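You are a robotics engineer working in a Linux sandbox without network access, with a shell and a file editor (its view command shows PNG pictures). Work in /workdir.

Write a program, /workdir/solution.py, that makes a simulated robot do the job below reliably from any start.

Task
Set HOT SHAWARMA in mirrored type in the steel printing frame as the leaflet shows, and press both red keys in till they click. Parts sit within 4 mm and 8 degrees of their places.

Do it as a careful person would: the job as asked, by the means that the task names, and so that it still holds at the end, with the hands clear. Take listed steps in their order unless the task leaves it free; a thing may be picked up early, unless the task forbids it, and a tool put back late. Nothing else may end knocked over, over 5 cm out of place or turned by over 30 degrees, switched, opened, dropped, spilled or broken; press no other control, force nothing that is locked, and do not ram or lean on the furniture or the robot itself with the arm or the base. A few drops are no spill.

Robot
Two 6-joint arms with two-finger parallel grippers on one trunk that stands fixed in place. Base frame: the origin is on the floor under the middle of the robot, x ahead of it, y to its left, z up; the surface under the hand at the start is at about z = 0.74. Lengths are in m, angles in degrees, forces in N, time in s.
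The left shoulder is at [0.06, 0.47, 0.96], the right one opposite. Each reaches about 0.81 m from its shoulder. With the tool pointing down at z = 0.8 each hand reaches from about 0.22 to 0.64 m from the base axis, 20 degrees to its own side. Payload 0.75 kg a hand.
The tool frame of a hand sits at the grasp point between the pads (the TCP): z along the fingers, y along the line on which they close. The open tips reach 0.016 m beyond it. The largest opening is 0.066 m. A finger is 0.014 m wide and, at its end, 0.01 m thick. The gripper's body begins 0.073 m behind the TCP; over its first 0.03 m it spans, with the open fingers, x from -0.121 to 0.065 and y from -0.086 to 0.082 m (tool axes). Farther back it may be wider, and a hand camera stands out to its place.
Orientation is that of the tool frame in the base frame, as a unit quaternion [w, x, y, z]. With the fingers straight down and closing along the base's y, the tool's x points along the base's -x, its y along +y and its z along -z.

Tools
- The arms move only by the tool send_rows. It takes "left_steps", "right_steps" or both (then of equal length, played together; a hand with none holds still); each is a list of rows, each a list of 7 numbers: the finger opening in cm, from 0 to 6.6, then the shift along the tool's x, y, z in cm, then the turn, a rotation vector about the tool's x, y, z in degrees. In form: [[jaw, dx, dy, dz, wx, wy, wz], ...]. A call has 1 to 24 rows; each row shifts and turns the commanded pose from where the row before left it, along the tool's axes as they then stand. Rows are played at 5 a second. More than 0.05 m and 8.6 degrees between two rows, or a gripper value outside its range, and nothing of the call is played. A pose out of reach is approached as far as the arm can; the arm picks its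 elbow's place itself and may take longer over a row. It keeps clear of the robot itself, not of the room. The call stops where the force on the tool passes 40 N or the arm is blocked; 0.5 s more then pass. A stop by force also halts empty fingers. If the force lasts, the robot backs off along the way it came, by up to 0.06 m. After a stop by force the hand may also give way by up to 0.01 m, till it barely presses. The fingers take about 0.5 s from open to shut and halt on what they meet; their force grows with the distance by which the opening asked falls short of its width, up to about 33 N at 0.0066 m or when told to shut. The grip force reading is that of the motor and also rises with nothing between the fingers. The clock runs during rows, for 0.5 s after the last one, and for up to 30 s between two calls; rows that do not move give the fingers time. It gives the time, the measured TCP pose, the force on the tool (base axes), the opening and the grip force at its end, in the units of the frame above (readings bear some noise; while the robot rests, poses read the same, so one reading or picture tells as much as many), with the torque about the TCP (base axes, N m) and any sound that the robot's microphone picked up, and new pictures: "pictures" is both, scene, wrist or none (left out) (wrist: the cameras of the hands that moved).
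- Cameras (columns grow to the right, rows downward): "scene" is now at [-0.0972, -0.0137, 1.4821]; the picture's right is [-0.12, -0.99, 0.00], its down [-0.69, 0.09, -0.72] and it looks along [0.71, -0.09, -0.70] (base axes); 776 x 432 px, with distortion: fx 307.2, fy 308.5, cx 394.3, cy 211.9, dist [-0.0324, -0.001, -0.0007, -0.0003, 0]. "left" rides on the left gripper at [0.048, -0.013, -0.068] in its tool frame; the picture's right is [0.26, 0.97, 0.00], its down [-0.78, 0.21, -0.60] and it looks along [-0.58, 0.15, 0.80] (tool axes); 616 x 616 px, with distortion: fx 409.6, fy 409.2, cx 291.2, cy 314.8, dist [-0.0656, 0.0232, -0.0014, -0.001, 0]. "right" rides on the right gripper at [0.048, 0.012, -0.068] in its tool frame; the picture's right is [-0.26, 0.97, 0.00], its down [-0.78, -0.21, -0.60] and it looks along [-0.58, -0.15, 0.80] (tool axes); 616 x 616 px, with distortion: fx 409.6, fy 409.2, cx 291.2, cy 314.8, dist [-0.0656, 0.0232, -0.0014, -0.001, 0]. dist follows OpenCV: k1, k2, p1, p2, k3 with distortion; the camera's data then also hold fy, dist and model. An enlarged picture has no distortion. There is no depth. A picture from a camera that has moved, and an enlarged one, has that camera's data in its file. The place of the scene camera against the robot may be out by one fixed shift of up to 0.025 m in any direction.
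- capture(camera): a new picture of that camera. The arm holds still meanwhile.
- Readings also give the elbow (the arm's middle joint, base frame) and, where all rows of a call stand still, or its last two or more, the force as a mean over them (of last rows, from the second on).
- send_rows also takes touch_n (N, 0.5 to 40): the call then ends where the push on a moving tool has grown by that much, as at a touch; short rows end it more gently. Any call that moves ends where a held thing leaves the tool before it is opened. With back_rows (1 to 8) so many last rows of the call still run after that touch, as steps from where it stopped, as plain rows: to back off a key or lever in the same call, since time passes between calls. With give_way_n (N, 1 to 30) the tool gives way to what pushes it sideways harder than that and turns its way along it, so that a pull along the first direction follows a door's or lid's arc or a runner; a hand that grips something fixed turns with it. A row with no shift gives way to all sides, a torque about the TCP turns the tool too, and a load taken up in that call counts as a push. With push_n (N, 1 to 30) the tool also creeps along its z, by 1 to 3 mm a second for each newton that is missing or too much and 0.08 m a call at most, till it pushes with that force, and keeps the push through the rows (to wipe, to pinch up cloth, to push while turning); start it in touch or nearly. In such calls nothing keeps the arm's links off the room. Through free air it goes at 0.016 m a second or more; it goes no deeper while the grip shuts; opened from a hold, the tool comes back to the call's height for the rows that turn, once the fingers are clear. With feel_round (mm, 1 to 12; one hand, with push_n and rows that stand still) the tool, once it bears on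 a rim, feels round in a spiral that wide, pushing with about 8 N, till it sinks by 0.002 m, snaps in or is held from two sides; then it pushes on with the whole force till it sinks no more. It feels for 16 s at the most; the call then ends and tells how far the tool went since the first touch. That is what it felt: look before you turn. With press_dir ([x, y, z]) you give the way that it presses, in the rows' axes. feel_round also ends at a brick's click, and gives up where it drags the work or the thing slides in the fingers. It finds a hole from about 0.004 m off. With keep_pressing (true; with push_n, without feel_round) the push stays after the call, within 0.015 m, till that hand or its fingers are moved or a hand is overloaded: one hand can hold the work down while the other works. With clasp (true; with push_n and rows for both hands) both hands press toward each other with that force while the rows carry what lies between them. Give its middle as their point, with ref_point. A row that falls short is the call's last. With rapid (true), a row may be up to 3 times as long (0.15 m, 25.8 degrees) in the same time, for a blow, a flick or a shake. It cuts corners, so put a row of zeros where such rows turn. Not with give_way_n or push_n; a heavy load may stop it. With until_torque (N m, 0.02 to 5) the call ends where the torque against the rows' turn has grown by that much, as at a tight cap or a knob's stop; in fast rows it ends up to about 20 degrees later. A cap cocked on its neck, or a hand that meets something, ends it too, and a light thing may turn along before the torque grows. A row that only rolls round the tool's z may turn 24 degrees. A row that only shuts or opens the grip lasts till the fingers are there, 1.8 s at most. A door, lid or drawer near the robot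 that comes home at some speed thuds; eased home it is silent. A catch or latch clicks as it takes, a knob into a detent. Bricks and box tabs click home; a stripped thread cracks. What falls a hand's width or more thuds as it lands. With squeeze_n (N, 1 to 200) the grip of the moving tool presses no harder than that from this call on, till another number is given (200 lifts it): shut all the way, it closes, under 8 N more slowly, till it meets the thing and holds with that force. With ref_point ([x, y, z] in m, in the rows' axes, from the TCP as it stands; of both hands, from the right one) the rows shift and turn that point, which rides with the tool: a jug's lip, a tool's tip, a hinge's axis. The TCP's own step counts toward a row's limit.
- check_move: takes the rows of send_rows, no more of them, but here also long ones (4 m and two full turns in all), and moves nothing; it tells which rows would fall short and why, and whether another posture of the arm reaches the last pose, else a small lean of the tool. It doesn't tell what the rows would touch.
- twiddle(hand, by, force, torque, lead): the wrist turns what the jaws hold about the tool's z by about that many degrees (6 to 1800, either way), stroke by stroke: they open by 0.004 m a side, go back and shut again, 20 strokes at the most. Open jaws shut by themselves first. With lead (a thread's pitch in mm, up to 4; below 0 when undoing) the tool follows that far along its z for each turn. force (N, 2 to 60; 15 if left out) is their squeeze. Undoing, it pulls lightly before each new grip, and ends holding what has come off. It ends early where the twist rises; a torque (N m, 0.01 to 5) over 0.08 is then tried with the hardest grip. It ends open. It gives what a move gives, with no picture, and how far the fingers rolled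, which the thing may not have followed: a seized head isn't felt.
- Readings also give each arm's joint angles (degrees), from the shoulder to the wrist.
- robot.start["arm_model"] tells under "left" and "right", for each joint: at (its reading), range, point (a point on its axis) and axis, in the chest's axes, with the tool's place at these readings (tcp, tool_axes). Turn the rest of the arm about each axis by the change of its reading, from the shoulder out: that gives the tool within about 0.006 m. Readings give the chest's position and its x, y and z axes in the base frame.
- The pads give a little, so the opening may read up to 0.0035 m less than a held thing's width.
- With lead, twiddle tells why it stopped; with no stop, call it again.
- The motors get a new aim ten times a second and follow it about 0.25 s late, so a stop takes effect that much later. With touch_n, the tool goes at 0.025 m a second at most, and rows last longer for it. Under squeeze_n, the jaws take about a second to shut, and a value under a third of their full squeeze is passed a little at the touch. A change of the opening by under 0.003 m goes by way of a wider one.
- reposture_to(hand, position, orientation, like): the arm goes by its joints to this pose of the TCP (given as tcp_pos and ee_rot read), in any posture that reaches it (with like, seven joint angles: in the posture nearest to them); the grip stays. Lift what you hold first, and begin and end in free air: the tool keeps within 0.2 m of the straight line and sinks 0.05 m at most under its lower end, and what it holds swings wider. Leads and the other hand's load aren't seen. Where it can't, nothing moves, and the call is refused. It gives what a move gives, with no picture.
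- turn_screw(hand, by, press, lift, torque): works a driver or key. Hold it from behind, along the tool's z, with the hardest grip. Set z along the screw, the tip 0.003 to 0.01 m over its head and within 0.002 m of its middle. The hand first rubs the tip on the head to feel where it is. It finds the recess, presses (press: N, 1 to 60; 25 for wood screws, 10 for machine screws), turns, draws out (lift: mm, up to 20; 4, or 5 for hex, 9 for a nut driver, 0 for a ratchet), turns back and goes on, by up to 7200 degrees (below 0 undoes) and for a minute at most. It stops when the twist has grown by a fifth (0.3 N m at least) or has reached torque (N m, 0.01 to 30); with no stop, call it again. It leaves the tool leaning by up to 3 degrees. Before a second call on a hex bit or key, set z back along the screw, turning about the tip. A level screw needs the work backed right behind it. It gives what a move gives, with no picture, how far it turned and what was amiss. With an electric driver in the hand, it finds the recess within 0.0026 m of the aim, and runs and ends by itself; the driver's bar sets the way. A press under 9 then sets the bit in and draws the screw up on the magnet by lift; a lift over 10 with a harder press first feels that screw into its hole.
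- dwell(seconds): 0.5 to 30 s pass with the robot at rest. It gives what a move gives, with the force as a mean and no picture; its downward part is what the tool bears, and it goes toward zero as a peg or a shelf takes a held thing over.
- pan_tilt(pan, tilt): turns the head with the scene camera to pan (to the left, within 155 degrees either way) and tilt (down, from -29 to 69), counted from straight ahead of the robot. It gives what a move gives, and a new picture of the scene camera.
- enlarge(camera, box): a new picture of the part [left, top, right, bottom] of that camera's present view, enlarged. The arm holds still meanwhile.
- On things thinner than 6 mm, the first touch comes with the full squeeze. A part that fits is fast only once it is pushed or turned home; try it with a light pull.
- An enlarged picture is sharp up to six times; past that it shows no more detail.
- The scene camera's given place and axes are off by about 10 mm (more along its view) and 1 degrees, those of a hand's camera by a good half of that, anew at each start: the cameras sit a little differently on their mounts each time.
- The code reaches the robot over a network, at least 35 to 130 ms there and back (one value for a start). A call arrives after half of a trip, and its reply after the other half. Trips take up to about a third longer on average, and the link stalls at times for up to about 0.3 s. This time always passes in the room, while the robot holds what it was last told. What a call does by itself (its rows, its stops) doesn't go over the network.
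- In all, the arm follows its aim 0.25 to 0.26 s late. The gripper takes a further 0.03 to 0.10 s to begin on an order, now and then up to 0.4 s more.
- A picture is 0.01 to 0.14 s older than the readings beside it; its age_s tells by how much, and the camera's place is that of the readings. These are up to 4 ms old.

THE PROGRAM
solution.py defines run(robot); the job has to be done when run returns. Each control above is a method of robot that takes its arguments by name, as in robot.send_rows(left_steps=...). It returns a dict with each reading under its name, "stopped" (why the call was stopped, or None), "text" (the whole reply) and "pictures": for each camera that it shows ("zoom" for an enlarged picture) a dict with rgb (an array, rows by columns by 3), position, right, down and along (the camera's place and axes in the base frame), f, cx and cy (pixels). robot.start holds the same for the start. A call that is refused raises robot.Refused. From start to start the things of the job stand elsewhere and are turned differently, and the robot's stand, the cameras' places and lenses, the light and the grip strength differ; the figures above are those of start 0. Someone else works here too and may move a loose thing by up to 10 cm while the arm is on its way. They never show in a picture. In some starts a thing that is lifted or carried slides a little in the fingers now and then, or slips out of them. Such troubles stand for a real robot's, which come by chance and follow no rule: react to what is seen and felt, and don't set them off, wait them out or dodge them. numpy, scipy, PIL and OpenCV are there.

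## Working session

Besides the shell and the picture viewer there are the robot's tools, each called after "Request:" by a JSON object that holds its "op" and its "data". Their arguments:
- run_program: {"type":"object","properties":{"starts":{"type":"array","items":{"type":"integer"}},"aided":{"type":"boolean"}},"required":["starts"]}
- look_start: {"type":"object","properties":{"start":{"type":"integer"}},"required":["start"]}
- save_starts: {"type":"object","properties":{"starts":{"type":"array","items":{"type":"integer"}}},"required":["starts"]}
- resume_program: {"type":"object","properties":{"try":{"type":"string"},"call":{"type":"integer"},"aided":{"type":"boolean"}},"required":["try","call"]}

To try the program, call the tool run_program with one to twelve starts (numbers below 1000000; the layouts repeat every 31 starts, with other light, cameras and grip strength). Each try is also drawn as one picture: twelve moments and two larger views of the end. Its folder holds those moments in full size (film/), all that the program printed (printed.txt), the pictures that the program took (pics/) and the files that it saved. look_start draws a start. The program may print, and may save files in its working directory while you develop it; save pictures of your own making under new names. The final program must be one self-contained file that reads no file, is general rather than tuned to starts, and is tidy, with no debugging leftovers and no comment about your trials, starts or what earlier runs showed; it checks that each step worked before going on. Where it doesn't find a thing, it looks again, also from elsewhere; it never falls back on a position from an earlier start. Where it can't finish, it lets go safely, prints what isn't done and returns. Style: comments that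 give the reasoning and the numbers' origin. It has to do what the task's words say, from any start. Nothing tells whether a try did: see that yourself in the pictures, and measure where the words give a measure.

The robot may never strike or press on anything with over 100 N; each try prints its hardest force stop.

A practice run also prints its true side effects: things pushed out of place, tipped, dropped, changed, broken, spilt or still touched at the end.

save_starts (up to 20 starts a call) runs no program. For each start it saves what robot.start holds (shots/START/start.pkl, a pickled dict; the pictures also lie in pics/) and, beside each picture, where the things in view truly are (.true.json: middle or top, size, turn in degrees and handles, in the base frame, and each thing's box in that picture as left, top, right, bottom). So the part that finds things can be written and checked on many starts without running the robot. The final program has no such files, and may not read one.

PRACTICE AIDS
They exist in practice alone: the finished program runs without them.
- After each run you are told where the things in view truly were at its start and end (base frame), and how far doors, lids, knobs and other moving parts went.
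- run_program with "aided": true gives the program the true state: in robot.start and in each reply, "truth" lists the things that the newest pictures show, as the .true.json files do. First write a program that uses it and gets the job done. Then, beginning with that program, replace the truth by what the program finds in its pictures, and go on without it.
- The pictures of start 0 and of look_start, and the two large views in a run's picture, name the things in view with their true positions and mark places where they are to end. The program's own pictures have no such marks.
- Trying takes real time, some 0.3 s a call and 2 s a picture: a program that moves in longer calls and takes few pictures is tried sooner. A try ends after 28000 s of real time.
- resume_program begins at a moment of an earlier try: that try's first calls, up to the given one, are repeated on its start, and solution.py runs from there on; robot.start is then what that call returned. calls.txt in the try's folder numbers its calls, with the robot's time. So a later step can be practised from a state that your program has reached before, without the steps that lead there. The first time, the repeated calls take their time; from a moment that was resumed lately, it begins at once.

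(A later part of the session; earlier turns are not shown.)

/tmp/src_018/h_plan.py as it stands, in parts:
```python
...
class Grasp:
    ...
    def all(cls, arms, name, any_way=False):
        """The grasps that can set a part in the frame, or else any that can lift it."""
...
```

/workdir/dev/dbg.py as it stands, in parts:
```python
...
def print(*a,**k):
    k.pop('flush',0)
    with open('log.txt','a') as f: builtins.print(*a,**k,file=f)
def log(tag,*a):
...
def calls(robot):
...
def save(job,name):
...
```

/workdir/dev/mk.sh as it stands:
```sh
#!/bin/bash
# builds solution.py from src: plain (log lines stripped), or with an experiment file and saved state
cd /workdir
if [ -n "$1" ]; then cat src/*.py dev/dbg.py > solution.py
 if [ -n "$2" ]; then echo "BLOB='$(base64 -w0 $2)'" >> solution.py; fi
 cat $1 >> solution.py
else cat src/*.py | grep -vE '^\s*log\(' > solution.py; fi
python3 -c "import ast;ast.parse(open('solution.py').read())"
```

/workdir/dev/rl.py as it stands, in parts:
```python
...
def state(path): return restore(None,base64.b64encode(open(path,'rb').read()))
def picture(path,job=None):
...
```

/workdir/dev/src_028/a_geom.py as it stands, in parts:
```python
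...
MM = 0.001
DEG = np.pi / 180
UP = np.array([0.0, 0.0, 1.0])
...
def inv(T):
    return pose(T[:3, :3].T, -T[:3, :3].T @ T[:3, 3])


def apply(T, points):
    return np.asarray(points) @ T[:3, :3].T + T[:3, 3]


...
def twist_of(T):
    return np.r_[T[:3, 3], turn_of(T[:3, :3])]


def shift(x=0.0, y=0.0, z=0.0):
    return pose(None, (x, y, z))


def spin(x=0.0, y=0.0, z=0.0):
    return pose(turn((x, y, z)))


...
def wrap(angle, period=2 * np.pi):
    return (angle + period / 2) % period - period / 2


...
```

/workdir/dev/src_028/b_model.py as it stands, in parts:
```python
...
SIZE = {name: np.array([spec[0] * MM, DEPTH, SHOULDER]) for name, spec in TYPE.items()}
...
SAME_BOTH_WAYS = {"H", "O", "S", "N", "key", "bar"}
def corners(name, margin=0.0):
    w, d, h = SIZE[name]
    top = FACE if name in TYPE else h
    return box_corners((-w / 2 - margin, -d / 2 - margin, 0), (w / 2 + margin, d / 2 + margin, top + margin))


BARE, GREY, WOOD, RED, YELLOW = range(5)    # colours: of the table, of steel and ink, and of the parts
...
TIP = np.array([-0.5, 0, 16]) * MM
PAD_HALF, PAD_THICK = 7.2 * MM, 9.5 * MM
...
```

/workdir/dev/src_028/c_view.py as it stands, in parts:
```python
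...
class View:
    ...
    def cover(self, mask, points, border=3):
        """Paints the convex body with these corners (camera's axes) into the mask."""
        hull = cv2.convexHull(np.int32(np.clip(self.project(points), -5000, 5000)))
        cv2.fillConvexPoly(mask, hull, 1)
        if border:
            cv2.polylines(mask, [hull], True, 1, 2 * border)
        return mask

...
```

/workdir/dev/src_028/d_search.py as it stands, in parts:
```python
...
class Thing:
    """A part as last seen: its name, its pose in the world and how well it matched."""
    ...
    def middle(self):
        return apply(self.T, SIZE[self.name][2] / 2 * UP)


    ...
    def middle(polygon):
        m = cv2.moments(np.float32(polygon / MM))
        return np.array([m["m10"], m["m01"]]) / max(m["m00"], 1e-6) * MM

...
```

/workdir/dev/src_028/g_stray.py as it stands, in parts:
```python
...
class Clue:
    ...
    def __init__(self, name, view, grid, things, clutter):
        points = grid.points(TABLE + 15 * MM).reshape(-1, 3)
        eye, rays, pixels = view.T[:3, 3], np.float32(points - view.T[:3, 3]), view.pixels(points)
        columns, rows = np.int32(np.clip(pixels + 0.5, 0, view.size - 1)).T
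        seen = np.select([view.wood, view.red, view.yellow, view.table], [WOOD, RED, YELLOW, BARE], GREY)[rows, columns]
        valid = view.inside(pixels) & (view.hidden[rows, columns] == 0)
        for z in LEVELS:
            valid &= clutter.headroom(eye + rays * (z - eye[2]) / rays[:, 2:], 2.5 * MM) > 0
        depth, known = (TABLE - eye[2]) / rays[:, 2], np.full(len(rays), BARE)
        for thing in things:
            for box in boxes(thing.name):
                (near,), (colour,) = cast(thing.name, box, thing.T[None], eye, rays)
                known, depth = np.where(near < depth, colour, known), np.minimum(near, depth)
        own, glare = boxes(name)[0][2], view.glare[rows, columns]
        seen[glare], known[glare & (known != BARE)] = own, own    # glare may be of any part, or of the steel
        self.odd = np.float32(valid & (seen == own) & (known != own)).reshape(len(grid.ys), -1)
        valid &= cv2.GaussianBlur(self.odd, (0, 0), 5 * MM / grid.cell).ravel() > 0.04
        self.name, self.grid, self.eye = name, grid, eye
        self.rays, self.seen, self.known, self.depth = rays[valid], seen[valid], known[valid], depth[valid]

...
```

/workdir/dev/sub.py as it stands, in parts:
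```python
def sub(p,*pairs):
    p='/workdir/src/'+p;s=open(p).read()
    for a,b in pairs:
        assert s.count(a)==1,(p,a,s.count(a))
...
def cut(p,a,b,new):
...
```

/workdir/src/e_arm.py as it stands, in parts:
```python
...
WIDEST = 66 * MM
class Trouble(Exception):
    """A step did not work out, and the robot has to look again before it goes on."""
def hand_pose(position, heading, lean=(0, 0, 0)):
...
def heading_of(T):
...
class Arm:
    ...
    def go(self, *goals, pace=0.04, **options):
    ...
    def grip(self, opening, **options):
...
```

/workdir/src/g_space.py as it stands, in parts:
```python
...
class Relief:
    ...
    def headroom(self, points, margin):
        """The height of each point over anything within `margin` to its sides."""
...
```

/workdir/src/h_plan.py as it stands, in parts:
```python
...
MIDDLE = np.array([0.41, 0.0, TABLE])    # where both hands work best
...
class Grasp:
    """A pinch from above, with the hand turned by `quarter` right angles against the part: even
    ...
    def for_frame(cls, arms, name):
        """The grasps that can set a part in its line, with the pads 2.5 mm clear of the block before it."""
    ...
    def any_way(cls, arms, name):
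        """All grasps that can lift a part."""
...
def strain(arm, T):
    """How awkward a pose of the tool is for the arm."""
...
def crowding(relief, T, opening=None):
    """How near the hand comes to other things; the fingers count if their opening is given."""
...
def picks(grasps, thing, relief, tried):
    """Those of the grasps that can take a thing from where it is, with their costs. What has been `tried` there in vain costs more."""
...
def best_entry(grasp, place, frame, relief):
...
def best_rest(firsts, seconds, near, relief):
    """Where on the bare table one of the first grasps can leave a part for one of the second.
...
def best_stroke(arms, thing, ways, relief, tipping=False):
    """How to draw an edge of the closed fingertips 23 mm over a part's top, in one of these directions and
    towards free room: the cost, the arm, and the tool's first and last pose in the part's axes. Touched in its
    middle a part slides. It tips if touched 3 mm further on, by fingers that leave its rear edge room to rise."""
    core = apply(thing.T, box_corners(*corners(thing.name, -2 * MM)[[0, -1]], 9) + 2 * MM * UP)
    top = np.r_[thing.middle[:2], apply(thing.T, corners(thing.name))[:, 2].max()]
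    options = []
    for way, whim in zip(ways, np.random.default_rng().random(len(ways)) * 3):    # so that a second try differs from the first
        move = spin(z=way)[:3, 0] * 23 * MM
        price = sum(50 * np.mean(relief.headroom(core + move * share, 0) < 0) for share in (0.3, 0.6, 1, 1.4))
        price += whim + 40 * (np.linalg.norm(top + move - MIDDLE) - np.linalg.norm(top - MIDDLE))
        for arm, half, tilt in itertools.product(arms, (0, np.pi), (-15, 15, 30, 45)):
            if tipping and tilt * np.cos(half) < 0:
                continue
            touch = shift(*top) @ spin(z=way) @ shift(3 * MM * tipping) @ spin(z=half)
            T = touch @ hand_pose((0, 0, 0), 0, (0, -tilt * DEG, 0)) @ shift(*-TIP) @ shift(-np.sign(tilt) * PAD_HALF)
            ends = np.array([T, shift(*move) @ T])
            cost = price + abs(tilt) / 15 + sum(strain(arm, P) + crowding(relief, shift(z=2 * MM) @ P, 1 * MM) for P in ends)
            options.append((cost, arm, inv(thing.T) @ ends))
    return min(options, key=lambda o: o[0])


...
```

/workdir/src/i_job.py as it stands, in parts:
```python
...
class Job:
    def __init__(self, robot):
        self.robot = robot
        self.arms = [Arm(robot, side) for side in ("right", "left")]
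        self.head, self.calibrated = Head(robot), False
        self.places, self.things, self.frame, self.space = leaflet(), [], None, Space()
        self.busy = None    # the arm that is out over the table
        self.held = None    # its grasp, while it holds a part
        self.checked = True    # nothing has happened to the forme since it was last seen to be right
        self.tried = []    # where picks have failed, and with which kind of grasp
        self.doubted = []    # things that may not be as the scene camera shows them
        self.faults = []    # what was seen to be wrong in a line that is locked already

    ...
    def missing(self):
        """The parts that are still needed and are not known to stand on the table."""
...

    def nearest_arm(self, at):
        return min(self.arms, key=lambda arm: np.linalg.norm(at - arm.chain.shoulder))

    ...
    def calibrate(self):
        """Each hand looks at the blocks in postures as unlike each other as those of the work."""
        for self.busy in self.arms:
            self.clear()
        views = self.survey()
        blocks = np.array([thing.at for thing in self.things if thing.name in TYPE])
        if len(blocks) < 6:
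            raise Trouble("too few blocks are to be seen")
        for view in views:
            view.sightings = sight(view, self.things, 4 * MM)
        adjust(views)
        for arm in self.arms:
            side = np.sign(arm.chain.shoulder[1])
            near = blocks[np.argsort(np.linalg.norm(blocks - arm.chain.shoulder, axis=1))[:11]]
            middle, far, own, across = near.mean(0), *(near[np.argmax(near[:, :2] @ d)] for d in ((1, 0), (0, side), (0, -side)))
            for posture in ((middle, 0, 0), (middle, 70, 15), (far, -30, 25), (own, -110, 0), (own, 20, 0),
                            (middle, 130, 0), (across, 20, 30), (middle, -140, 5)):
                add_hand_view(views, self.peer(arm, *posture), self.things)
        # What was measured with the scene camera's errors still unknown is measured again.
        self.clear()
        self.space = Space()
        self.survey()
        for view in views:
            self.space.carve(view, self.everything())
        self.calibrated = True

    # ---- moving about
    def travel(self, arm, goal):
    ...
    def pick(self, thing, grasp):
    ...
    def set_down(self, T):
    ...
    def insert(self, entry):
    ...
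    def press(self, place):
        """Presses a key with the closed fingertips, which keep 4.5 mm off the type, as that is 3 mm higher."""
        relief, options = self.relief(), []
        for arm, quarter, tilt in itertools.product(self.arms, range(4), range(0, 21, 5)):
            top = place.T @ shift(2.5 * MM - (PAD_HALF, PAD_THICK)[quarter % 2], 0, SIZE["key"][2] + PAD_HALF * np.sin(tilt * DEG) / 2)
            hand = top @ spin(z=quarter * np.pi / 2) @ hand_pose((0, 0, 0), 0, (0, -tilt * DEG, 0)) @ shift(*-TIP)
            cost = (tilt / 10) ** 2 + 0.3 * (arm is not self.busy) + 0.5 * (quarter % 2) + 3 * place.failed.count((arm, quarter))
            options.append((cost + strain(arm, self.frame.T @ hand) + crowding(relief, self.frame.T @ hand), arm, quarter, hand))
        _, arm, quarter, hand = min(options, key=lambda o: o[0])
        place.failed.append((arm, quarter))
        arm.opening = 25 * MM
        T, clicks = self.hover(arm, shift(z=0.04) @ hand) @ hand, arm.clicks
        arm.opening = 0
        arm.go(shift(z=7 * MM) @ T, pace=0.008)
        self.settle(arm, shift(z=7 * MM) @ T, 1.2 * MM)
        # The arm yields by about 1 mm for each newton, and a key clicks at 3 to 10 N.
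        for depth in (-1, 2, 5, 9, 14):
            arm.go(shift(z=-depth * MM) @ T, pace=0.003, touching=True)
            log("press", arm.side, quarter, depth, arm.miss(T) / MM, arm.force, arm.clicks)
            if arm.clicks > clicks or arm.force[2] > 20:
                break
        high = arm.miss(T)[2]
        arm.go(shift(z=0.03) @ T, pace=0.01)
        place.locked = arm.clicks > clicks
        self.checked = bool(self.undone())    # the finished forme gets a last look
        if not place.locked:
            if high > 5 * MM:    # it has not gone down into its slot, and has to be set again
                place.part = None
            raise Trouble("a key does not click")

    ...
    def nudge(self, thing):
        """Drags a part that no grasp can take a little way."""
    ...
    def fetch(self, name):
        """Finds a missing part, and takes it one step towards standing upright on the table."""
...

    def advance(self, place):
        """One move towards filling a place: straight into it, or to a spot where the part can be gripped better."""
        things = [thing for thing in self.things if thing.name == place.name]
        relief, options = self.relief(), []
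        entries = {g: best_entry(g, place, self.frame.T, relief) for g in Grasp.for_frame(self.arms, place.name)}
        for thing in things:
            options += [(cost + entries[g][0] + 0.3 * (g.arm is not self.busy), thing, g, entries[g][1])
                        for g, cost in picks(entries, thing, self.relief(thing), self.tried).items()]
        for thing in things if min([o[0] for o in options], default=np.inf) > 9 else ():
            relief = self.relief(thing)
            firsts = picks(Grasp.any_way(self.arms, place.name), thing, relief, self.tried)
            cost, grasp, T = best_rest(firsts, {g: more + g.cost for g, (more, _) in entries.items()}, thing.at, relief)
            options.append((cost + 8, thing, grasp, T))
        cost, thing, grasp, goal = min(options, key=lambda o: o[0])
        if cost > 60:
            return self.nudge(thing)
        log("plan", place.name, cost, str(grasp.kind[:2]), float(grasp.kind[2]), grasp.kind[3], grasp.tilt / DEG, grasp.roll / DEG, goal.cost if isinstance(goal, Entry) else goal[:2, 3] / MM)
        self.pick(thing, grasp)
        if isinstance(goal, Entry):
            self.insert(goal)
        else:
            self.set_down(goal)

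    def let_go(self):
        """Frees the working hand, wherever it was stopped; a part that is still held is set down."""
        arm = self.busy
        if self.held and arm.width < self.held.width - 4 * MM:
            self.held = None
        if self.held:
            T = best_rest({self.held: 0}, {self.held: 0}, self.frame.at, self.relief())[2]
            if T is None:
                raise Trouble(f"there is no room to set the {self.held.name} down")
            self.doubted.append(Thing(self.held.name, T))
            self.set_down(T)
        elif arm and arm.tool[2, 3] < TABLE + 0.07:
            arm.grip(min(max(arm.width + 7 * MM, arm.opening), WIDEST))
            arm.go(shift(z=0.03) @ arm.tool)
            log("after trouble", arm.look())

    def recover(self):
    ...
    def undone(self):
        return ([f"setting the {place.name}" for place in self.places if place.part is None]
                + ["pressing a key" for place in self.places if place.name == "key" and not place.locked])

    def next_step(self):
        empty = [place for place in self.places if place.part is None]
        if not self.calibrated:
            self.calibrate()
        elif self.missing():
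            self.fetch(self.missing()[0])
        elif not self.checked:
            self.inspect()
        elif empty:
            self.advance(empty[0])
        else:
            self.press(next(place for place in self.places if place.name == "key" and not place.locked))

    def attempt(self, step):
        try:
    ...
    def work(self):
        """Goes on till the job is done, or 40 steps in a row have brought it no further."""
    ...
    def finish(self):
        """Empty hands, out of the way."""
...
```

View /tmp/a.png

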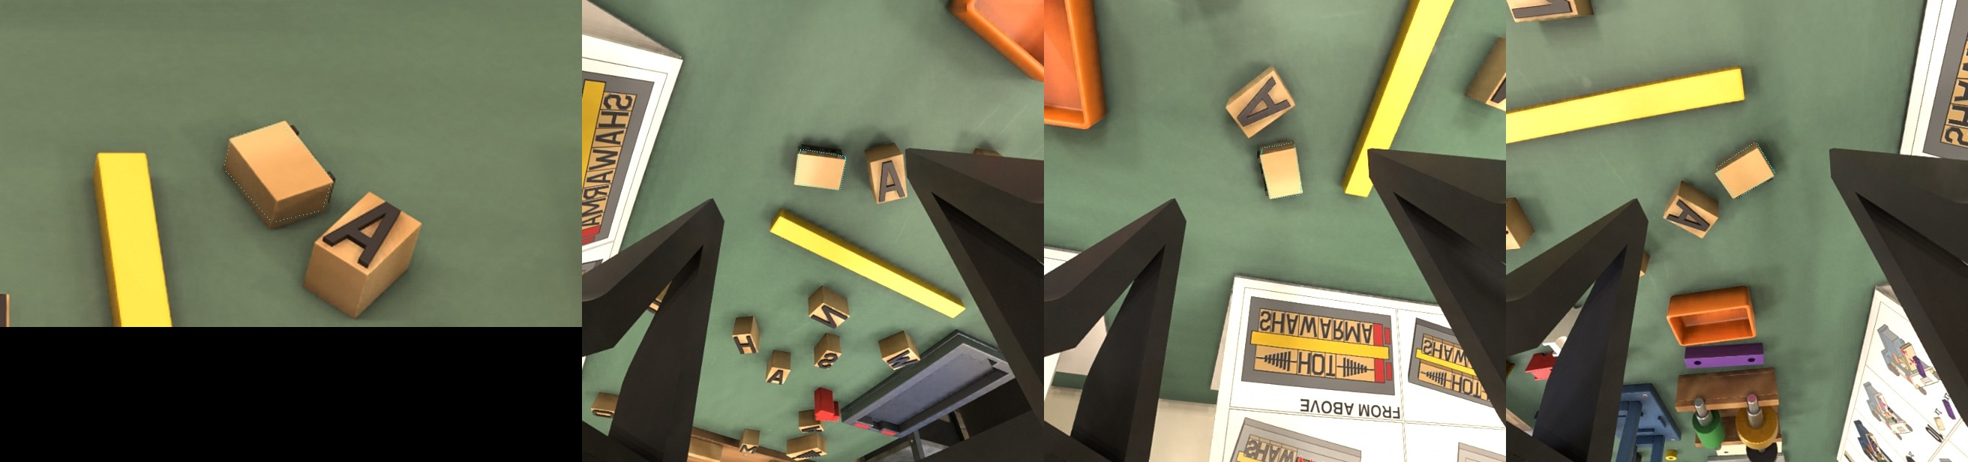

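```bash
cd /workdir/dev; sed -n 1,75p ../src/c_view.py; cat > t51.py <<'E'
from rl import *
for d in sorted(glob.glob('/workdir/runs/0[12]*')):
    if not os.path.exists(d+'/end.st'): continue
    try: job=state(d+'/cal.st')
    except Exception as e: print(d,'err');continue
    f=sorted(glob.glob(d+'/pics/*scene.png'))[-1]
    if int(f.split('/')[-1].split('_')[0])<60: continue
    v=picture(f,job);out=[]
    for t in job.things:
        if t.name in 'NE':
            m=v.cover(np.zeros_like(v.hidden),apply(inv(v.T)@t.T,corners(t.name,-2*MM)))>0
            out.append((t.name,round(float(1-v.table[m].mean()),2)))
    n=sum(1 for l in open(d+'/log.txt') if 'does not stand' in l or 'not where' in l)
    print(d[-11:],out,n,end=' | ')
E
python3 t51.py
```

```text
# ----------------------------------------------------------------------------
# Pictures
# ----------------------------------------------------------------------------

# Logarithms of colour ratios change little with shade. Ink and the bar are told by brightness too,
# as wood and yellow go white when overexposed. Beside each channel is the least fall per pixel
# that counts as an edge, some three times the grain.
CHANNELS = ["wood", "ink", "red", "yellow", "steel", "bright"]
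MIX = np.array([[1, -0.5, -0.5], [1.5, 0, -1], [1, -1, 0], [1, 0.3, -0.6], [0.5, -1, 0.5], [0.33, 0.33, 0.33]])
LEAST_FALL = np.array([0.035, 0.04, 0.06, 0.04, 0.012, 0.04])


class View:
    """One picture, its lens, and where its camera stood (`T`, in the world)."""

    def __init__(self, picture):
        self.rgb = picture["rgb"]
        self.size = np.array(self.rgb.shape[1::-1])
        self.f = np.array([picture["f"], picture.get("fy", picture["f"])])
        self.centre = np.array([picture["cx"], picture["cy"]])
        self.dist = np.array(picture.get("dist", np.zeros(5)))
        axes = np.array([picture["right"], picture["down"], picture["along"]]).T
        self.T = self.given = pose(Rotation.from_matrix(axes).as_matrix(), picture["position"])
        self.hidden = np.zeros(self.rgb.shape[:2], np.uint8)
        r, g, b = cv2.split(np.log(self.smooth()))
        # The table is the greenest large thing in view, and serves as the white balance.
        green = (g - r - np.abs(g - b - 0.2) / 2)[::4, ::4]
        low, high = np.percentile(green, (75, 95))
        self.balance = np.array([np.median(c[::4, ::4][(green >= low) & (green <= high)]) for c in (r, g, b)])
        r, g, b = (c - level for c, level in zip((r, g, b), self.balance))
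        # Against it, (red/green, green/blue) is about (0.2, -0.15) for grey things,
        # (0.45, 0.2) for wood, (1.1, 0) for red and (0.3, 0.5 or more) for yellow.
        rg, gb = r - g, g - b
        self.glare = self.rgb[..., 0] > 235    # at the top of the camera's range, where colours fade
        self.table = (rg - 0.4 * gb < 0.14) & (rg < 0.16) & (np.abs(gb) < 0.2) & (rg > -0.2) & ~self.glare
        self.red = (rg > 0.65) & (gb < 0.3) & (gb > -0.35)
        self.yellow = (gb > 0.3 + 0.9 * np.maximum(rg - 0.25, 0)) & (rg < 0.55) & (rg > 0.05)
        self.wood = (rg + gb > 0.35) & ~self.red & ~self.yellow
        self.white = (np.abs(rg - 0.2) < 0.15) & (np.abs(gb + 0.1) < 0.2) & (g > 0.35)

    @functools.lru_cache(2)
    def smooth(self):
        """The offset of 12 grey levels keeps the grain of dark places from blowing up in the logarithm."""
        return cv2.GaussianBlur(np.float32(self.rgb), (0, 0), 0.7) + 12

    def light(self, blur):
        """Brightness in red and green, where wood and ink differ most."""
        return cv2.GaussianBlur(self.smooth() @ np.float32((1, 0.5, 0) / np.exp(self.balance)), (0, 0), blur)

    def project(self, points):
        """Pixels of points given in the camera's axes."""
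        p = points[..., :2] / np.maximum(points[..., 2:], 1e-3)
        x, y = p[..., 0], p[..., 1]
        r2 = np.minimum(x * x + y * y, 2.5)    # the lens formula folds back far outside the picture
        k1, k2, p1, p2 = self.dist[:4]
        k = 1 + k1 * r2 + k2 * r2 * r2
        return self.centre + self.f * np.stack([x * k + 2 * p1 * x * y + p2 * (r2 + 2 * x * x),
                                                y * k + 2 * p2 * x * y + p1 * (r2 + 2 * y * y)], -1)

    def pixels(self, points):
        return self.project(apply(inv(self.T), points))

    def inside(self, pixels, border=3):
        return np.all((pixels >= border) & (pixels <= self.size - 1 - border), -1)

    def cover(self, mask, points, border=3):
        """Paints the convex body with these corners (camera's axes) into the mask."""
        hull = cv2.convexHull(np.int32(np.clip(self.project(points), -5000, 5000)))
        cv2.fillConvexPoly(mask, hull, 1)
        if border:
            cv2.polylines(mask, [hull], True, 1, 2 * border)
        return mask

    def plan(self, image, grid, z, outside=0.0):Traceback (most recent call last):
  File "/workdir/dev/t51.py", line 6, in <module>
    f=sorted(glob.glob(d+'/pics/*scene.png'))[-1]
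      ~~~~~~~~~~~~~~~~~~~~~~~~~~~~~~~~~~~~~~~^^^^
IndexError: list index out of range
```

```bash
cd /workdir/dev; for d in ../runs/0[12]*; do [ -f $d/end.st ] && echo -n "${d##*/}:$(ls $d/pics 2>/dev/null | wc -l):$(ls $d/film 2>/dev/null | wc -l) "; done; ls ../runs/026_start45/pics | tail -3; ls ../runs/026_start45/film; df -h /workdir | tail -1
```

```text
018_start1:0:0 018_start10:0:0 018_start11:0:0 018_start13:0:0 018_start14:0:0 018_start2:0:0 018_start5:0:0 018_start6:0:0 021_start10:0:0 021_start11:0:0 021_start14:0:0 021_start15:0:0 021_start5:0:0 021_start6:0:0 022_start33:198:12 022_start35:176:12 022_start38:176:12 022_start43:212:12 022_start44:456:12 024_start33:252:12 025_start31:314:12 025_start32:510:12 025_start34:480:12 025_start37:320:12 025_start39:436:12 025_start40:390:12 026_start45:180:12 026_start46:186:12 026_start62:214:12 026_start63:538:12 026_start64:256:12 026_start65:234:12 026_start66:218:12 026_start67:200:12 027_start63:1018:12 527_zoom.png
528_scene.json
528_scene.png
00_0s.png
01_26s.png
02_76s.png
03_101s.png
04_142s.png
05_176s.png
06_244s.png
07_301s.png
08_372s.png
09_462s.png
10_636s.png
11_676s.png
/dev/vda        252G  5.0G   77G   7% /
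```

```bash
cd /workdir/dev; sed -i "s#    f=sorted(glob.glob(d+'/pics/\*scene.png'))\[-1\]#    if not glob.glob(d+'/pics/*scene.png'): continue\n    f=sorted(glob.glob(d+'/pics/*scene.png'),key=lambda f:int(f.split('/')[-1].split('_')[0]))[-1]#" t51.py; python3 t51.py
```

```text
022_start33 [('N', 0.43), ('E', 0.38)] 0 | 022_start35 [('N', 0.4), ('E', 0.35)] 0 | 022_start38 [('N', 0.5), ('E', 0.42)] 0 | 022_start43 [('N', 0.41), ('E', 0.34)] 0 | 022_start44 [('N', 0.43), ('E', 0.36)] 0 | /workdir/runs/024_start33 err
025_start31 [('N', 0.41), ('E', 0.38)] 0 | 025_start32 [('N', 0.33), ('E', 0.26)] 0 | 025_start34 [('N', 0.37), ('E', 0.29)] 1 | 025_start37 [('N', 0.46), ('E', 0.34)] 0 | 025_start39 [('N', 0.42), ('E', 0.36)] 0 | 025_start40 [('N', 0.43), ('E', 0.39)] 0 | 026_start45 [('N', 0.32), ('E', 0.26)] 0 | 026_start46 [('N', 0.54), ('E', 0.48)] 0 | 026_start62 [('N', 0.3), ('E', 0.26)] 0 | 026_start63 [('N', 0.44), ('E', 0.38)] 6 | 026_start64 [('E', 0.33), ('N', 0.35)] 0 | 026_start65 [('N', 0.47), ('E', 0.44)] 1 | 026_start66 [('N', 0.44), ('E', 0.39)] 1 | 026_start67 [('N', 0.35), ('E', 0.3)] 0 | /workdir/runs/027_start63 err
```

```bash
cd /workdir/dev; cat > /tmp/e.py <<'E'
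from sub import *
sub('g_stray.py',("""view.glare[rows, columns]
        seen[glare], known[glare & (known != BARE)] = own, own    # glare may be of any part, or of the steel
""","""view.glare[rows, columns] & (name != "key")
        seen[glare], known[glare & (known != BARE)] = own, own    # wood, yellow and steel look alike in glare; red keeps its hue
"""))
sub('h_plan.py',('''towards free room: the cost, the arm, and the tool's first and last pose in the part's axes. Touched in its
    middle a part slides. It tips if touched 3 mm further on, by fingers that leave its rear edge room to rise."""''',
'''towards free room: the cost, the arm, and the tool's first and last pose in the part's axes. So touched, a part
    slides. For `tipping` the bar off its side, the sloping ends of the fingers bear on its leading edge instead."""'''),
("""            if tipping and tilt * np.cos(half) < 0:
                continue
            touch = shift(*top) @ spin(z=way) @ shift(3 * MM * tipping) @ spin(z=half)
            T = touch @ hand_pose((0, 0, 0), 0, (0, -tilt * DEG, 0)) @ shift(*-TIP) @ shift(-np.sign(tilt) * PAD_HALF)
""","""            if tipping and not -45 < tilt * np.cos(half) < 0:
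                continue
            ahead, edge = (SIZE["bar"][2] / 2, 0) if tipping else (0, np.sign(tilt) * PAD_HALF)
            T = shift(*top) @ spin(z=way) @ hand_pose((ahead, 0, 0), 0) @ spin(z=half) @ spin(y=-tilt * DEG) @ shift(*-TIP) @ shift(-edge)
"""))
sub('i_job.py',("""        self.faults = []    # what was""","""        self.spares = []    # the letters that are not needed, where they stood at first
        self.slipped = False    # a part has fallen out of the fingers
        self.faults = []    # what was"""),
("""    def nearest_arm(self, at):""",'''    def astray(self):
        """The places of spare letters that a falling part has knocked away: by 3 cm or 20 degrees, of the 5 and 30 allowed."""
        def kept(home, thing):
            off = twist_of(inv(home.T) @ thing.T)
            turned = wrap(off[5], np.pi if home.name in SAME_BOTH_WAYS else 2 * np.pi)
            return thing.name == home.name and np.linalg.norm(thing.at - home.at) < 0.03 and abs(turned) < 20 * DEG
        return [home for home in self.spares if self.slipped and not any(kept(home, thing) for thing in self.things)]

    def nearest_arm(self, at):'''),
("""        self.calibrated = True
""","""        self.spares = [Thing(t.name, t.T) for t in self.things if all(place.name != t.name for place in self.places)]
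        self.calibrated = True
"""),
("self.checked = bool(self.undone())    # the finished forme gets a last look","self.checked = not all(key.locked for key in self.places[-2:])    # the finished forme gets a last look"),
("""            self.held = None
        if self.held:
""","""            self.held, self.slipped = None, True
        if self.held:
"""),
('''                + ["pressing a key" for place in self.places if place.name == "key" and not place.locked])''',
'''                + ["pressing a key" for key in self.places[-2:] if not key.locked]
                + [f"putting the spare {home.name} back" for home in self.astray()])'''),
('''        else:
            self.press(next(place for place in self.places if place.name == "key" and not place.locked))
''','''        elif loose:
            self.press(loose[0])
        else:
            self.put_back(self.astray()[0])
'''),
("""        empty = [place for place in self.places if place.part is None]
""","""        empty = [place for place in self.places if place.part is None]
        loose = [key for key in self.places[-2:] if not key.locked]
"""),
("self.advance(empty[0])","self.fill(empty[0])"),
)
cut('i_job.py','    def advance(self, place):','    def let_go(self):','''    def advance(self, name, goals):
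        """One move of a part: straight to its goal, or to a spot where it can be gripped better.
        For each grasp, `goals` holds a cost and either an entry into the frame or a pose on the table."""
        things, options = [thing for thing in self.things if thing.name == name], []
        for thing in things:
            options += [(cost + goals[g][0] + 0.3 * (g.arm is not self.busy), thing, g, goals[g][1])
                        for g, cost in picks(goals, thing, self.relief(thing), self.tried).items()]
        for thing in things if min([o[0] for o in options], default=np.inf) > 9 else ():
            relief = self.relief(thing)
            firsts = picks(Grasp.any_way(self.arms, name), thing, relief, self.tried)
            cost, grasp, T = best_rest(firsts, {g: more + g.cost for g, (more, _) in goals.items()}, thing.at, relief)
            options.append((cost + 8, thing, grasp, T))
        cost, thing, grasp, goal = min(options, key=lambda o: o[0])
        if cost > 60:
            return self.nudge(thing)
        log("plan", name, cost, str(grasp.kind[:2]), float(grasp.kind[2]), grasp.kind[3], grasp.tilt / DEG, grasp.roll / DEG, goal.cost if isinstance(goal, Entry) else goal[:2, 3] / MM)
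        self.pick(thing, grasp)
        if isinstance(goal, Entry):
            self.insert(goal)
        else:
            self.set_down(goal)

    def fill(self, place):
        relief = self.relief()
        self.advance(place.name, {g: best_entry(g, place, self.frame.T, relief) for g in Grasp.for_frame(self.arms, place.name)})

    def put_back(self, home):
        """A spare letter goes back to where it stood, or, for easier reach, 2 cm nearer the middle."""
        thing = next((thing for thing in self.things if thing.name == home.name), None)
        if not thing:
            return self.fetch(home.name)
        relief, inwards = self.relief(thing), (MIDDLE - home.at) / np.linalg.norm(MIDDLE - home.at)
        spots = [T for T in (home.T, shift(*0.02 * inwards) @ home.T) if relief.headroom(apply(T, corners(home.name)) + MM * UP, 5 * MM).min() > 0]
        if not spots:
            raise Trouble(f"the spare {home.name} has no room where it stood")
        self.advance(home.name, {g: min(((strain(g.arm, T @ g.squared) + crowding(relief, T @ g.squared, g.opening), T) for T in spots),
                                        key=lambda o: o[0]) for g in Grasp.any_way(self.arms, home.name) if not g.roll})
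        self.recover()

''')
E
PYTHONPATH=. python3 /tmp/e.py; cat sub.py; grep -n "SAME_BOTH_WAYS" ../src/b_model.py; sed -n 1,82p ../src/a_geom.py; cat > t52.py <<'E'
from rl import *
for way in (0.3,2.):
  for half in (0,np.pi):
    for tilt in (-15,30):
        A=spin(z=way+half)@hand_pose((0,0,0),0,(0,-tilt*DEG,0));B=spin(z=way)@hand_pose((0,0,0),0)@spin(z=half)@spin(y=-tilt*DEG)
        print(np.abs(A-B).max().round(6),end=' ')
E
python3 t52.py
```

```text
def sub(p,*pairs):
    p='/workdir/src/'+p;s=open(p).read()
    for a,b in pairs:
        assert s.count(a)==1,(p,a,s.count(a))
        s=s.replace(a,b)
    open(p,'w').write(s)
def cut(p,a,b,new):
    p='/workdir/src/'+p;s=open(p).read();i=s.index(a);j=s.index(b,i) if b else len(s)
    open(p,'w').write(s[:i]+new+s[j:])
63:SAME_BOTH_WAYS = {"H", "O", "S", "N", "key", "bar"}
import collections
import functools
import itertools
import re

import cv2
import numpy as np
from scipy.ndimage import gaussian_filter1d, map_coordinates
from scipy.spatial.transform import Rotation

MM = 0.001
DEG = np.pi / 180
UP = np.array([0.0, 0.0, 1.0])


# ----------------------------------------------------------------------------
# Rigid motions. A pose is a 4x4 matrix; a twist is (shift, rotation vector).
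# ----------------------------------------------------------------------------

def pose(rotation=None, position=(0, 0, 0)):
    T = np.eye(4)
    if rotation is not None:
        T[:3, :3] = rotation
    T[:3, 3] = position
    return T


def inv(T):
    return pose(T[:3, :3].T, -T[:3, :3].T @ T[:3, 3])


def apply(T, points):
    return np.asarray(points) @ T[:3, :3].T + T[:3, 3]


def turn(vector):
    return cv2.Rodrigues(np.array(vector, float))[0]


def turn_of(rotation):
    return Rotation.from_matrix(rotation).as_rotvec()


def from_twist(twist):
    return pose(turn(twist[3:]), twist[:3])


def twist_of(T):
    return np.r_[T[:3, 3], turn_of(T[:3, :3])]


def shift(x=0.0, y=0.0, z=0.0):
    return pose(None, (x, y, z))


def spin(x=0.0, y=0.0, z=0.0):
    return pose(turn((x, y, z)))


def yaw_of(T):
    return np.arctan2(T[1, 0], T[0, 0])


def wrap(angle, period=2 * np.pi):
    return (angle + period / 2) % period - period / 2


def adjoint(T):
    """Carries a twist from T's own axes into those that T is given in."""
    R = T[:3, :3]
    return np.block([[R, np.cross(T[:3, 3], R, axisb=0, axisc=0)], [np.zeros((3, 3)), R]])


def spread(shifts, turns):
    """Covariance of a twist from its standard deviations in mm and degrees."""
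    return np.diag(np.r_[np.ones(3) * shifts * MM, np.ones(3) * turns * DEG] ** 2)


def box_corners(low, high, count=2):
    """A box's corners, or a lattice of so many points each way."""
    return np.array(list(itertools.product(*np.linspace(low, high, count).T)))

0.0 0.0 0.0 0.0 0.0 0.0 0.0 0.0 
```

```bash
cd /workdir; cat > dev/x16.py <<'E'
def tumble(job,name,rng):
    thing=next(t for t in job.things if t.name==name);relief=job.relief(thing)
    firsts=picks([g for g in Grasp.any_way(job.arms,name) if name!='bar' or g.kind[2]==0],thing,relief,job.tried)
    cost,g,T=best_rest(firsts,dict.fromkeys(firsts,0),MIDDLE,relief)
    job.pick(thing,g);arm=g.arm
    job.travel(arm,shift(z=.08)@T@g.squared)
    if name=='bar': lean=spin(x=rng.choice([-1,1])*75*DEG)
    else: lean=spin(y=rng.choice([-1,1])*45*DEG)@spin(x=rng.uniform(-30,30)*DEG)
    P=arm.tool;P=hand_pose(apply(P,TIP)-(0 if name=='bar' else .03)*UP,heading_of(P))
    arm.go(P@shift(*-TIP));arm.go(P@lean@shift(*-TIP));arm.grip(WIDEST);job.robot.dwell(seconds=1);job.held=None;job.slipped=True
    arm.go(shift(z=.03)@P@shift(*-TIP));print('DROP',name)
def run(robot):
    robot=calls(robot);t=time.time();rng=np.random.default_rng(int(abs(robot.start['left_tcp_pos'][0])*1e4))
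    job=Job(robot);job.attempt(job.calibrate);save(job,'cal')
    job.places=job.places[:1];job.places[0].locked=True
    todo=['bar']*5+['N','E'];well=True
    def step():
        if job.missing(): job.fetch(job.missing()[0])
        elif all(t.name!=todo[0] for t in job.things): todo.pop(0)
        else: tumble(job,todo[0],rng);todo.pop(0);job.recover()
    for _ in range(50):
        if not todo: break
        well=job.attempt(step if well else job.recover)
    job.places=[];job.work();job.finish();builtins.print('left',todo,job.undone());print('time',time.time()-t)
E
dev/mk.sh dev/x16.py
```

```text
(no output)
```

Request:
{"op": "run_program", "data": {"starts": [75,76,77,93], "aided": true}}

```text
start 75: the program ran to its end; ended at 1021 s after 681 calls; force stops 0; side effects: type n was pushed out of place; picture: runs/030_start75/film.png
truly, at the start (base frame, m): steel printing frame middle [0.271, -0.135, 0.749], turned -93.0 degrees; yellow spacing bar middle [0.376, -0.279, 0.746], turned -5.0 degrees; spit picture block middle [0.382, 0.065, 0.752], turned 27.0 degrees; letter h block middle [0.415, -0.203, 0.752], turned -94.0 degrees; letter o block middle [0.468, -0.066, 0.752], turned -92.0 degrees; letter t block middle [0.582, -0.37, 0.752], turned 116.0 degrees; spit picture block middle [0.582, 0.134, 0.752], turned 120.0 degrees; letter s block middle [0.52, -0.354, 0.752], turned 141.0 degrees; letter h block middle [0.408, 0.011, 0.752], turned 79.0 degrees; letter a block middle [0.486, -0.018, 0.752], turned 143.0 degrees; letter w block middle [0.579, 0.024, 0.752], turned -175.0 degrees; letter a block middle [0.468, -0.385, 0.752], turned -135.0 degrees; letter r block middle [0.517, -0.166, 0.752], turned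 -92.0 degrees; letter m block middle [0.538, -0.238, 0.752], turned 178.0 degrees; letter a block middle [0.275, 0.09, 0.752], turned -94.0 degrees; red locking key middle [0.614, -0.048, 0.75], turned -2.0 degrees
truly, at the end (base frame, m): 
left [] []

start 76: the program ran to its end; ended at 923 s after 607 calls; force stops 1, the hardest at 43 N; side effects: gluer middle tipped; gluer middle was pushed out of place; picture: runs/030_start76/film.png
truly, at the start (base frame, m): steel printing frame middle [0.304, 0.017, 0.749], turned -92.0 degrees; yellow spacing bar middle [0.316, -0.159, 0.746], turned -3.0 degrees; spit picture block middle [0.499, 0.047, 0.752], turned 98.0 degrees; letter h block middle [0.411, -0.111, 0.752], turned -2.0 degrees; letter o block middle [0.484, -0.111, 0.752], turned -99.0 degrees; letter t block middle [0.362, 0.159, 0.752], turned 52.0 degrees; spit picture block middle [0.456, 0.129, 0.752], turned -9.0 degrees; letter s block middle [0.491, -0.058, 0.752], turned 105.0 degrees; letter h block middle [0.602, -0.099, 0.752], turned -143.0 degrees; letter a block middle [0.599, 0.282, 0.752], turned -133.0 degrees; letter w block middle [0.617, -0.193, 0.752], turned 52.0 degrees; letter a block middle [0.419, -0.006, 0.752], turned -100.0 degrees; letter r block middle [0.528, 0.261, 0.752], turned -56.0 degrees; letter m block middle [0.247, 0.274, 0.752], turned -84.0 degrees; letter a block middle [0.616, 0.024, 0.752], turned 73.0 degrees; red locking key middle [0.5, 0.217, 0.75], turned -76.0 degrees
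truly, at the end (base frame, m): steel printing frame middle [0.304, 0.017, 0.749], turned -92.0 degrees; yellow spacing bar middle [0.393, -0.147, 0.746], turned -73.0 degrees; spit picture block middle [0.499, 0.047, 0.752], turned 98.0 degrees; letter h block middle [0.352, -0.174, 0.752], turned 1.0 degrees; letter o block middle [0.492, -0.106, 0.752], turned -107.0 degrees; letter t block middle [0.362, 0.159, 0.752], turned 52.0 degrees; spit picture block middle [0.456, 0.129, 0.752], turned -9.0 degrees; letter s block middle [0.491, -0.058, 0.752], turned 105.0 degrees; letter h block middle [0.602, -0.099, 0.752], turned -143.0 degrees; letter a block middle [0.599, 0.282, 0.752], turned -133.0 degrees; letter w block middle [0.617, -0.193, 0.752], turned 52.0 degrees; letter a block middle [0.429, 0.013, 0.752], turned -57.0 degrees; letter r block middle [0.528, 0.261, 0.752], turned -56.0 degrees; letter m block middle [0.247, 0.274, 0.752], turned -84.0 degrees; letter a block middle [0.616, 0.024, 0.752], turned 73.0 degrees; red locking key middle [0.5, 0.217, 0.75], turned -76.0 degrees
left [] []

start 77: the program ran to its end; ended at 1446 s after 958 calls; force stops 0; side effects: none; picture: runs/030_start77/film.png
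truly, at the start (base frame, m): steel printing frame middle [0.268, -0.059, 0.749], turned -88.0 degrees; yellow spacing bar middle [0.367, -0.207, 0.746], turned 2.0 degrees; spit picture block middle [0.465, -0.269, 0.752], turned -86.0 degrees; letter h block middle [0.427, 0.009, 0.752], turned 86.0 degrees; letter o block middle [0.257, 0.118, 0.752], turned -127.0 degrees; letter t block middle [0.601, -0.255, 0.752], turned 54.0 degrees; spit picture block middle [0.337, 0.117, 0.752], turned -146.0 degrees; letter s block middle [0.596, -0.17, 0.752], turned 8.0 degrees; letter h block middle [0.446, 0.082, 0.752], turned -135.0 degrees; letter a block middle [0.539, -0.013, 0.752], turned 179.0 degrees; letter w block middle [0.451, -0.055, 0.752], turned -47.0 degrees; letter a block middle [0.405, -0.147, 0.752], turned 73.0 degrees; letter r block middle [0.504, 0.047, 0.752], turned 79.0 degrees; letter m block middle [0.598, -0.104, 0.752], turned -131.0 degrees; letter a block middle [0.477, 0.192, 0.752], turned 31.0 degrees; red locking key middle [0.361, -0.09, 0.75], turned 136.0 degrees
truly, at the end (base frame, m): steel printing frame middle [0.268, -0.059, 0.749], turned -88.0 degrees; yellow spacing bar middle [0.333, -0.106, 0.746], turned 93.0 degrees; spit picture block middle [0.465, -0.269, 0.752], turned -86.0 degrees; letter h block middle [0.44, 0.018, 0.752], turned 83.0 degrees; letter o block middle [0.257, 0.118, 0.752], turned -127.0 degrees; letter t block middle [0.601, -0.255, 0.752], turned 54.0 degrees; spit picture block middle [0.337, 0.117, 0.752], turned -146.0 degrees; letter s block middle [0.596, -0.17, 0.752], turned 8.0 degrees; letter h block middle [0.446, 0.082, 0.752], turned -135.0 degrees; letter a block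 middle [0.539, -0.013, 0.752], turned 179.0 degrees; letter w block middle [0.492, -0.004, 0.752], turned -54.0 degrees; letter a block middle [0.418, -0.123, 0.75], turned -111.0 degrees; letter r block middle [0.504, 0.047, 0.752], turned 79.0 degrees; letter m block middle [0.598, -0.104, 0.752], turned -131.0 degrees; letter a block middle [0.477, 0.192, 0.752], turned 31.0 degrees; red locking key middle [0.387, -0.077, 0.75], turned 130.0 degrees
left ['N', 'E'] []

start 93: the program ran to its end; ended at 679 s after 459 calls; force stops 6, the hardest at 44 N; side effects: none; picture: runs/030_start93/film.png
truly, at the start (base frame, m): steel printing frame middle [0.322, -0.143, 0.749], turned -89.0 degrees; yellow spacing bar middle [0.321, -0.339, 0.746], turned -40.0 degrees; spit picture block middle [0.553, -0.226, 0.752], turned 56.0 degrees; letter h block middle [0.538, 0.095, 0.752], turned -126.0 degrees; letter o block middle [0.447, -0.146, 0.752], turned -126.0 degrees; letter t block middle [0.442, -0.281, 0.752], turned -179.0 degrees; spit picture block middle [0.471, 0.011, 0.752], turned -67.0 degrees; letter s block middle [0.592, -0.15, 0.752], turned 66.0 degrees; letter h block middle [0.484, -0.271, 0.752], turned -40.0 degrees; letter a block middle [0.534, 0.013, 0.752], turned -38.0 degrees; letter w block middle [0.512, -0.152, 0.752], turned 170.0 degrees; letter a block middle [0.536, -0.355, 0.752], turned 150.0 degrees; letter r block middle [0.353, 0.122, 0.752], turned -141.0 degrees; letter m block middle [0.359, 0.012, 0.752], turned 150.0 degrees; letter a block middle [0.249, 0.106, 0.752], turned -42.0 degrees; red locking key middle [0.453, 0.074, 0.75], turned -168.0 degrees
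truly, at the end (base frame, m): steel printing frame middle [0.323, -0.142, 0.749], turned -89.0 degrees; yellow spacing bar middle [0.388, -0.241, 0.746], turned -91.0 degrees; spit picture block middle [0.553, -0.226, 0.752], turned 56.0 degrees; letter h block middle [0.538, 0.095, 0.752], turned -126.0 degrees; letter o block middle [0.447, -0.146, 0.752], turned -126.0 degrees; letter t block middle [0.442, -0.281, 0.752], turned -179.0 degrees; spit picture block middle [0.471, 0.011, 0.752], turned -67.0 degrees; letter s block middle [0.592, -0.15, 0.752], turned 66.0 degrees; letter h block middle [0.484, -0.271, 0.752], turned -40.0 degrees; letter a block middle [0.534, 0.013, 0.752], turned -38.0 degrees; letter w block middle [0.512, -0.152, 0.752], turned 170.0 degrees; letter a block middle [0.536, -0.355, 0.752], turned 150.0 degrees; letter r block middle [0.353, 0.122, 0.752], turned -141.0 degrees; letter m block middle [0.359, 0.012, 0.752], turned 150.0 degrees; letter a block middle [0.249, 0.106, 0.752], turned -42.0 degrees; red locking key middle [0.453, 0.074, 0.75], turned -168.0 degrees
left ['bar', 'bar', 'bar', 'bar', 'N', 'E'] []
```

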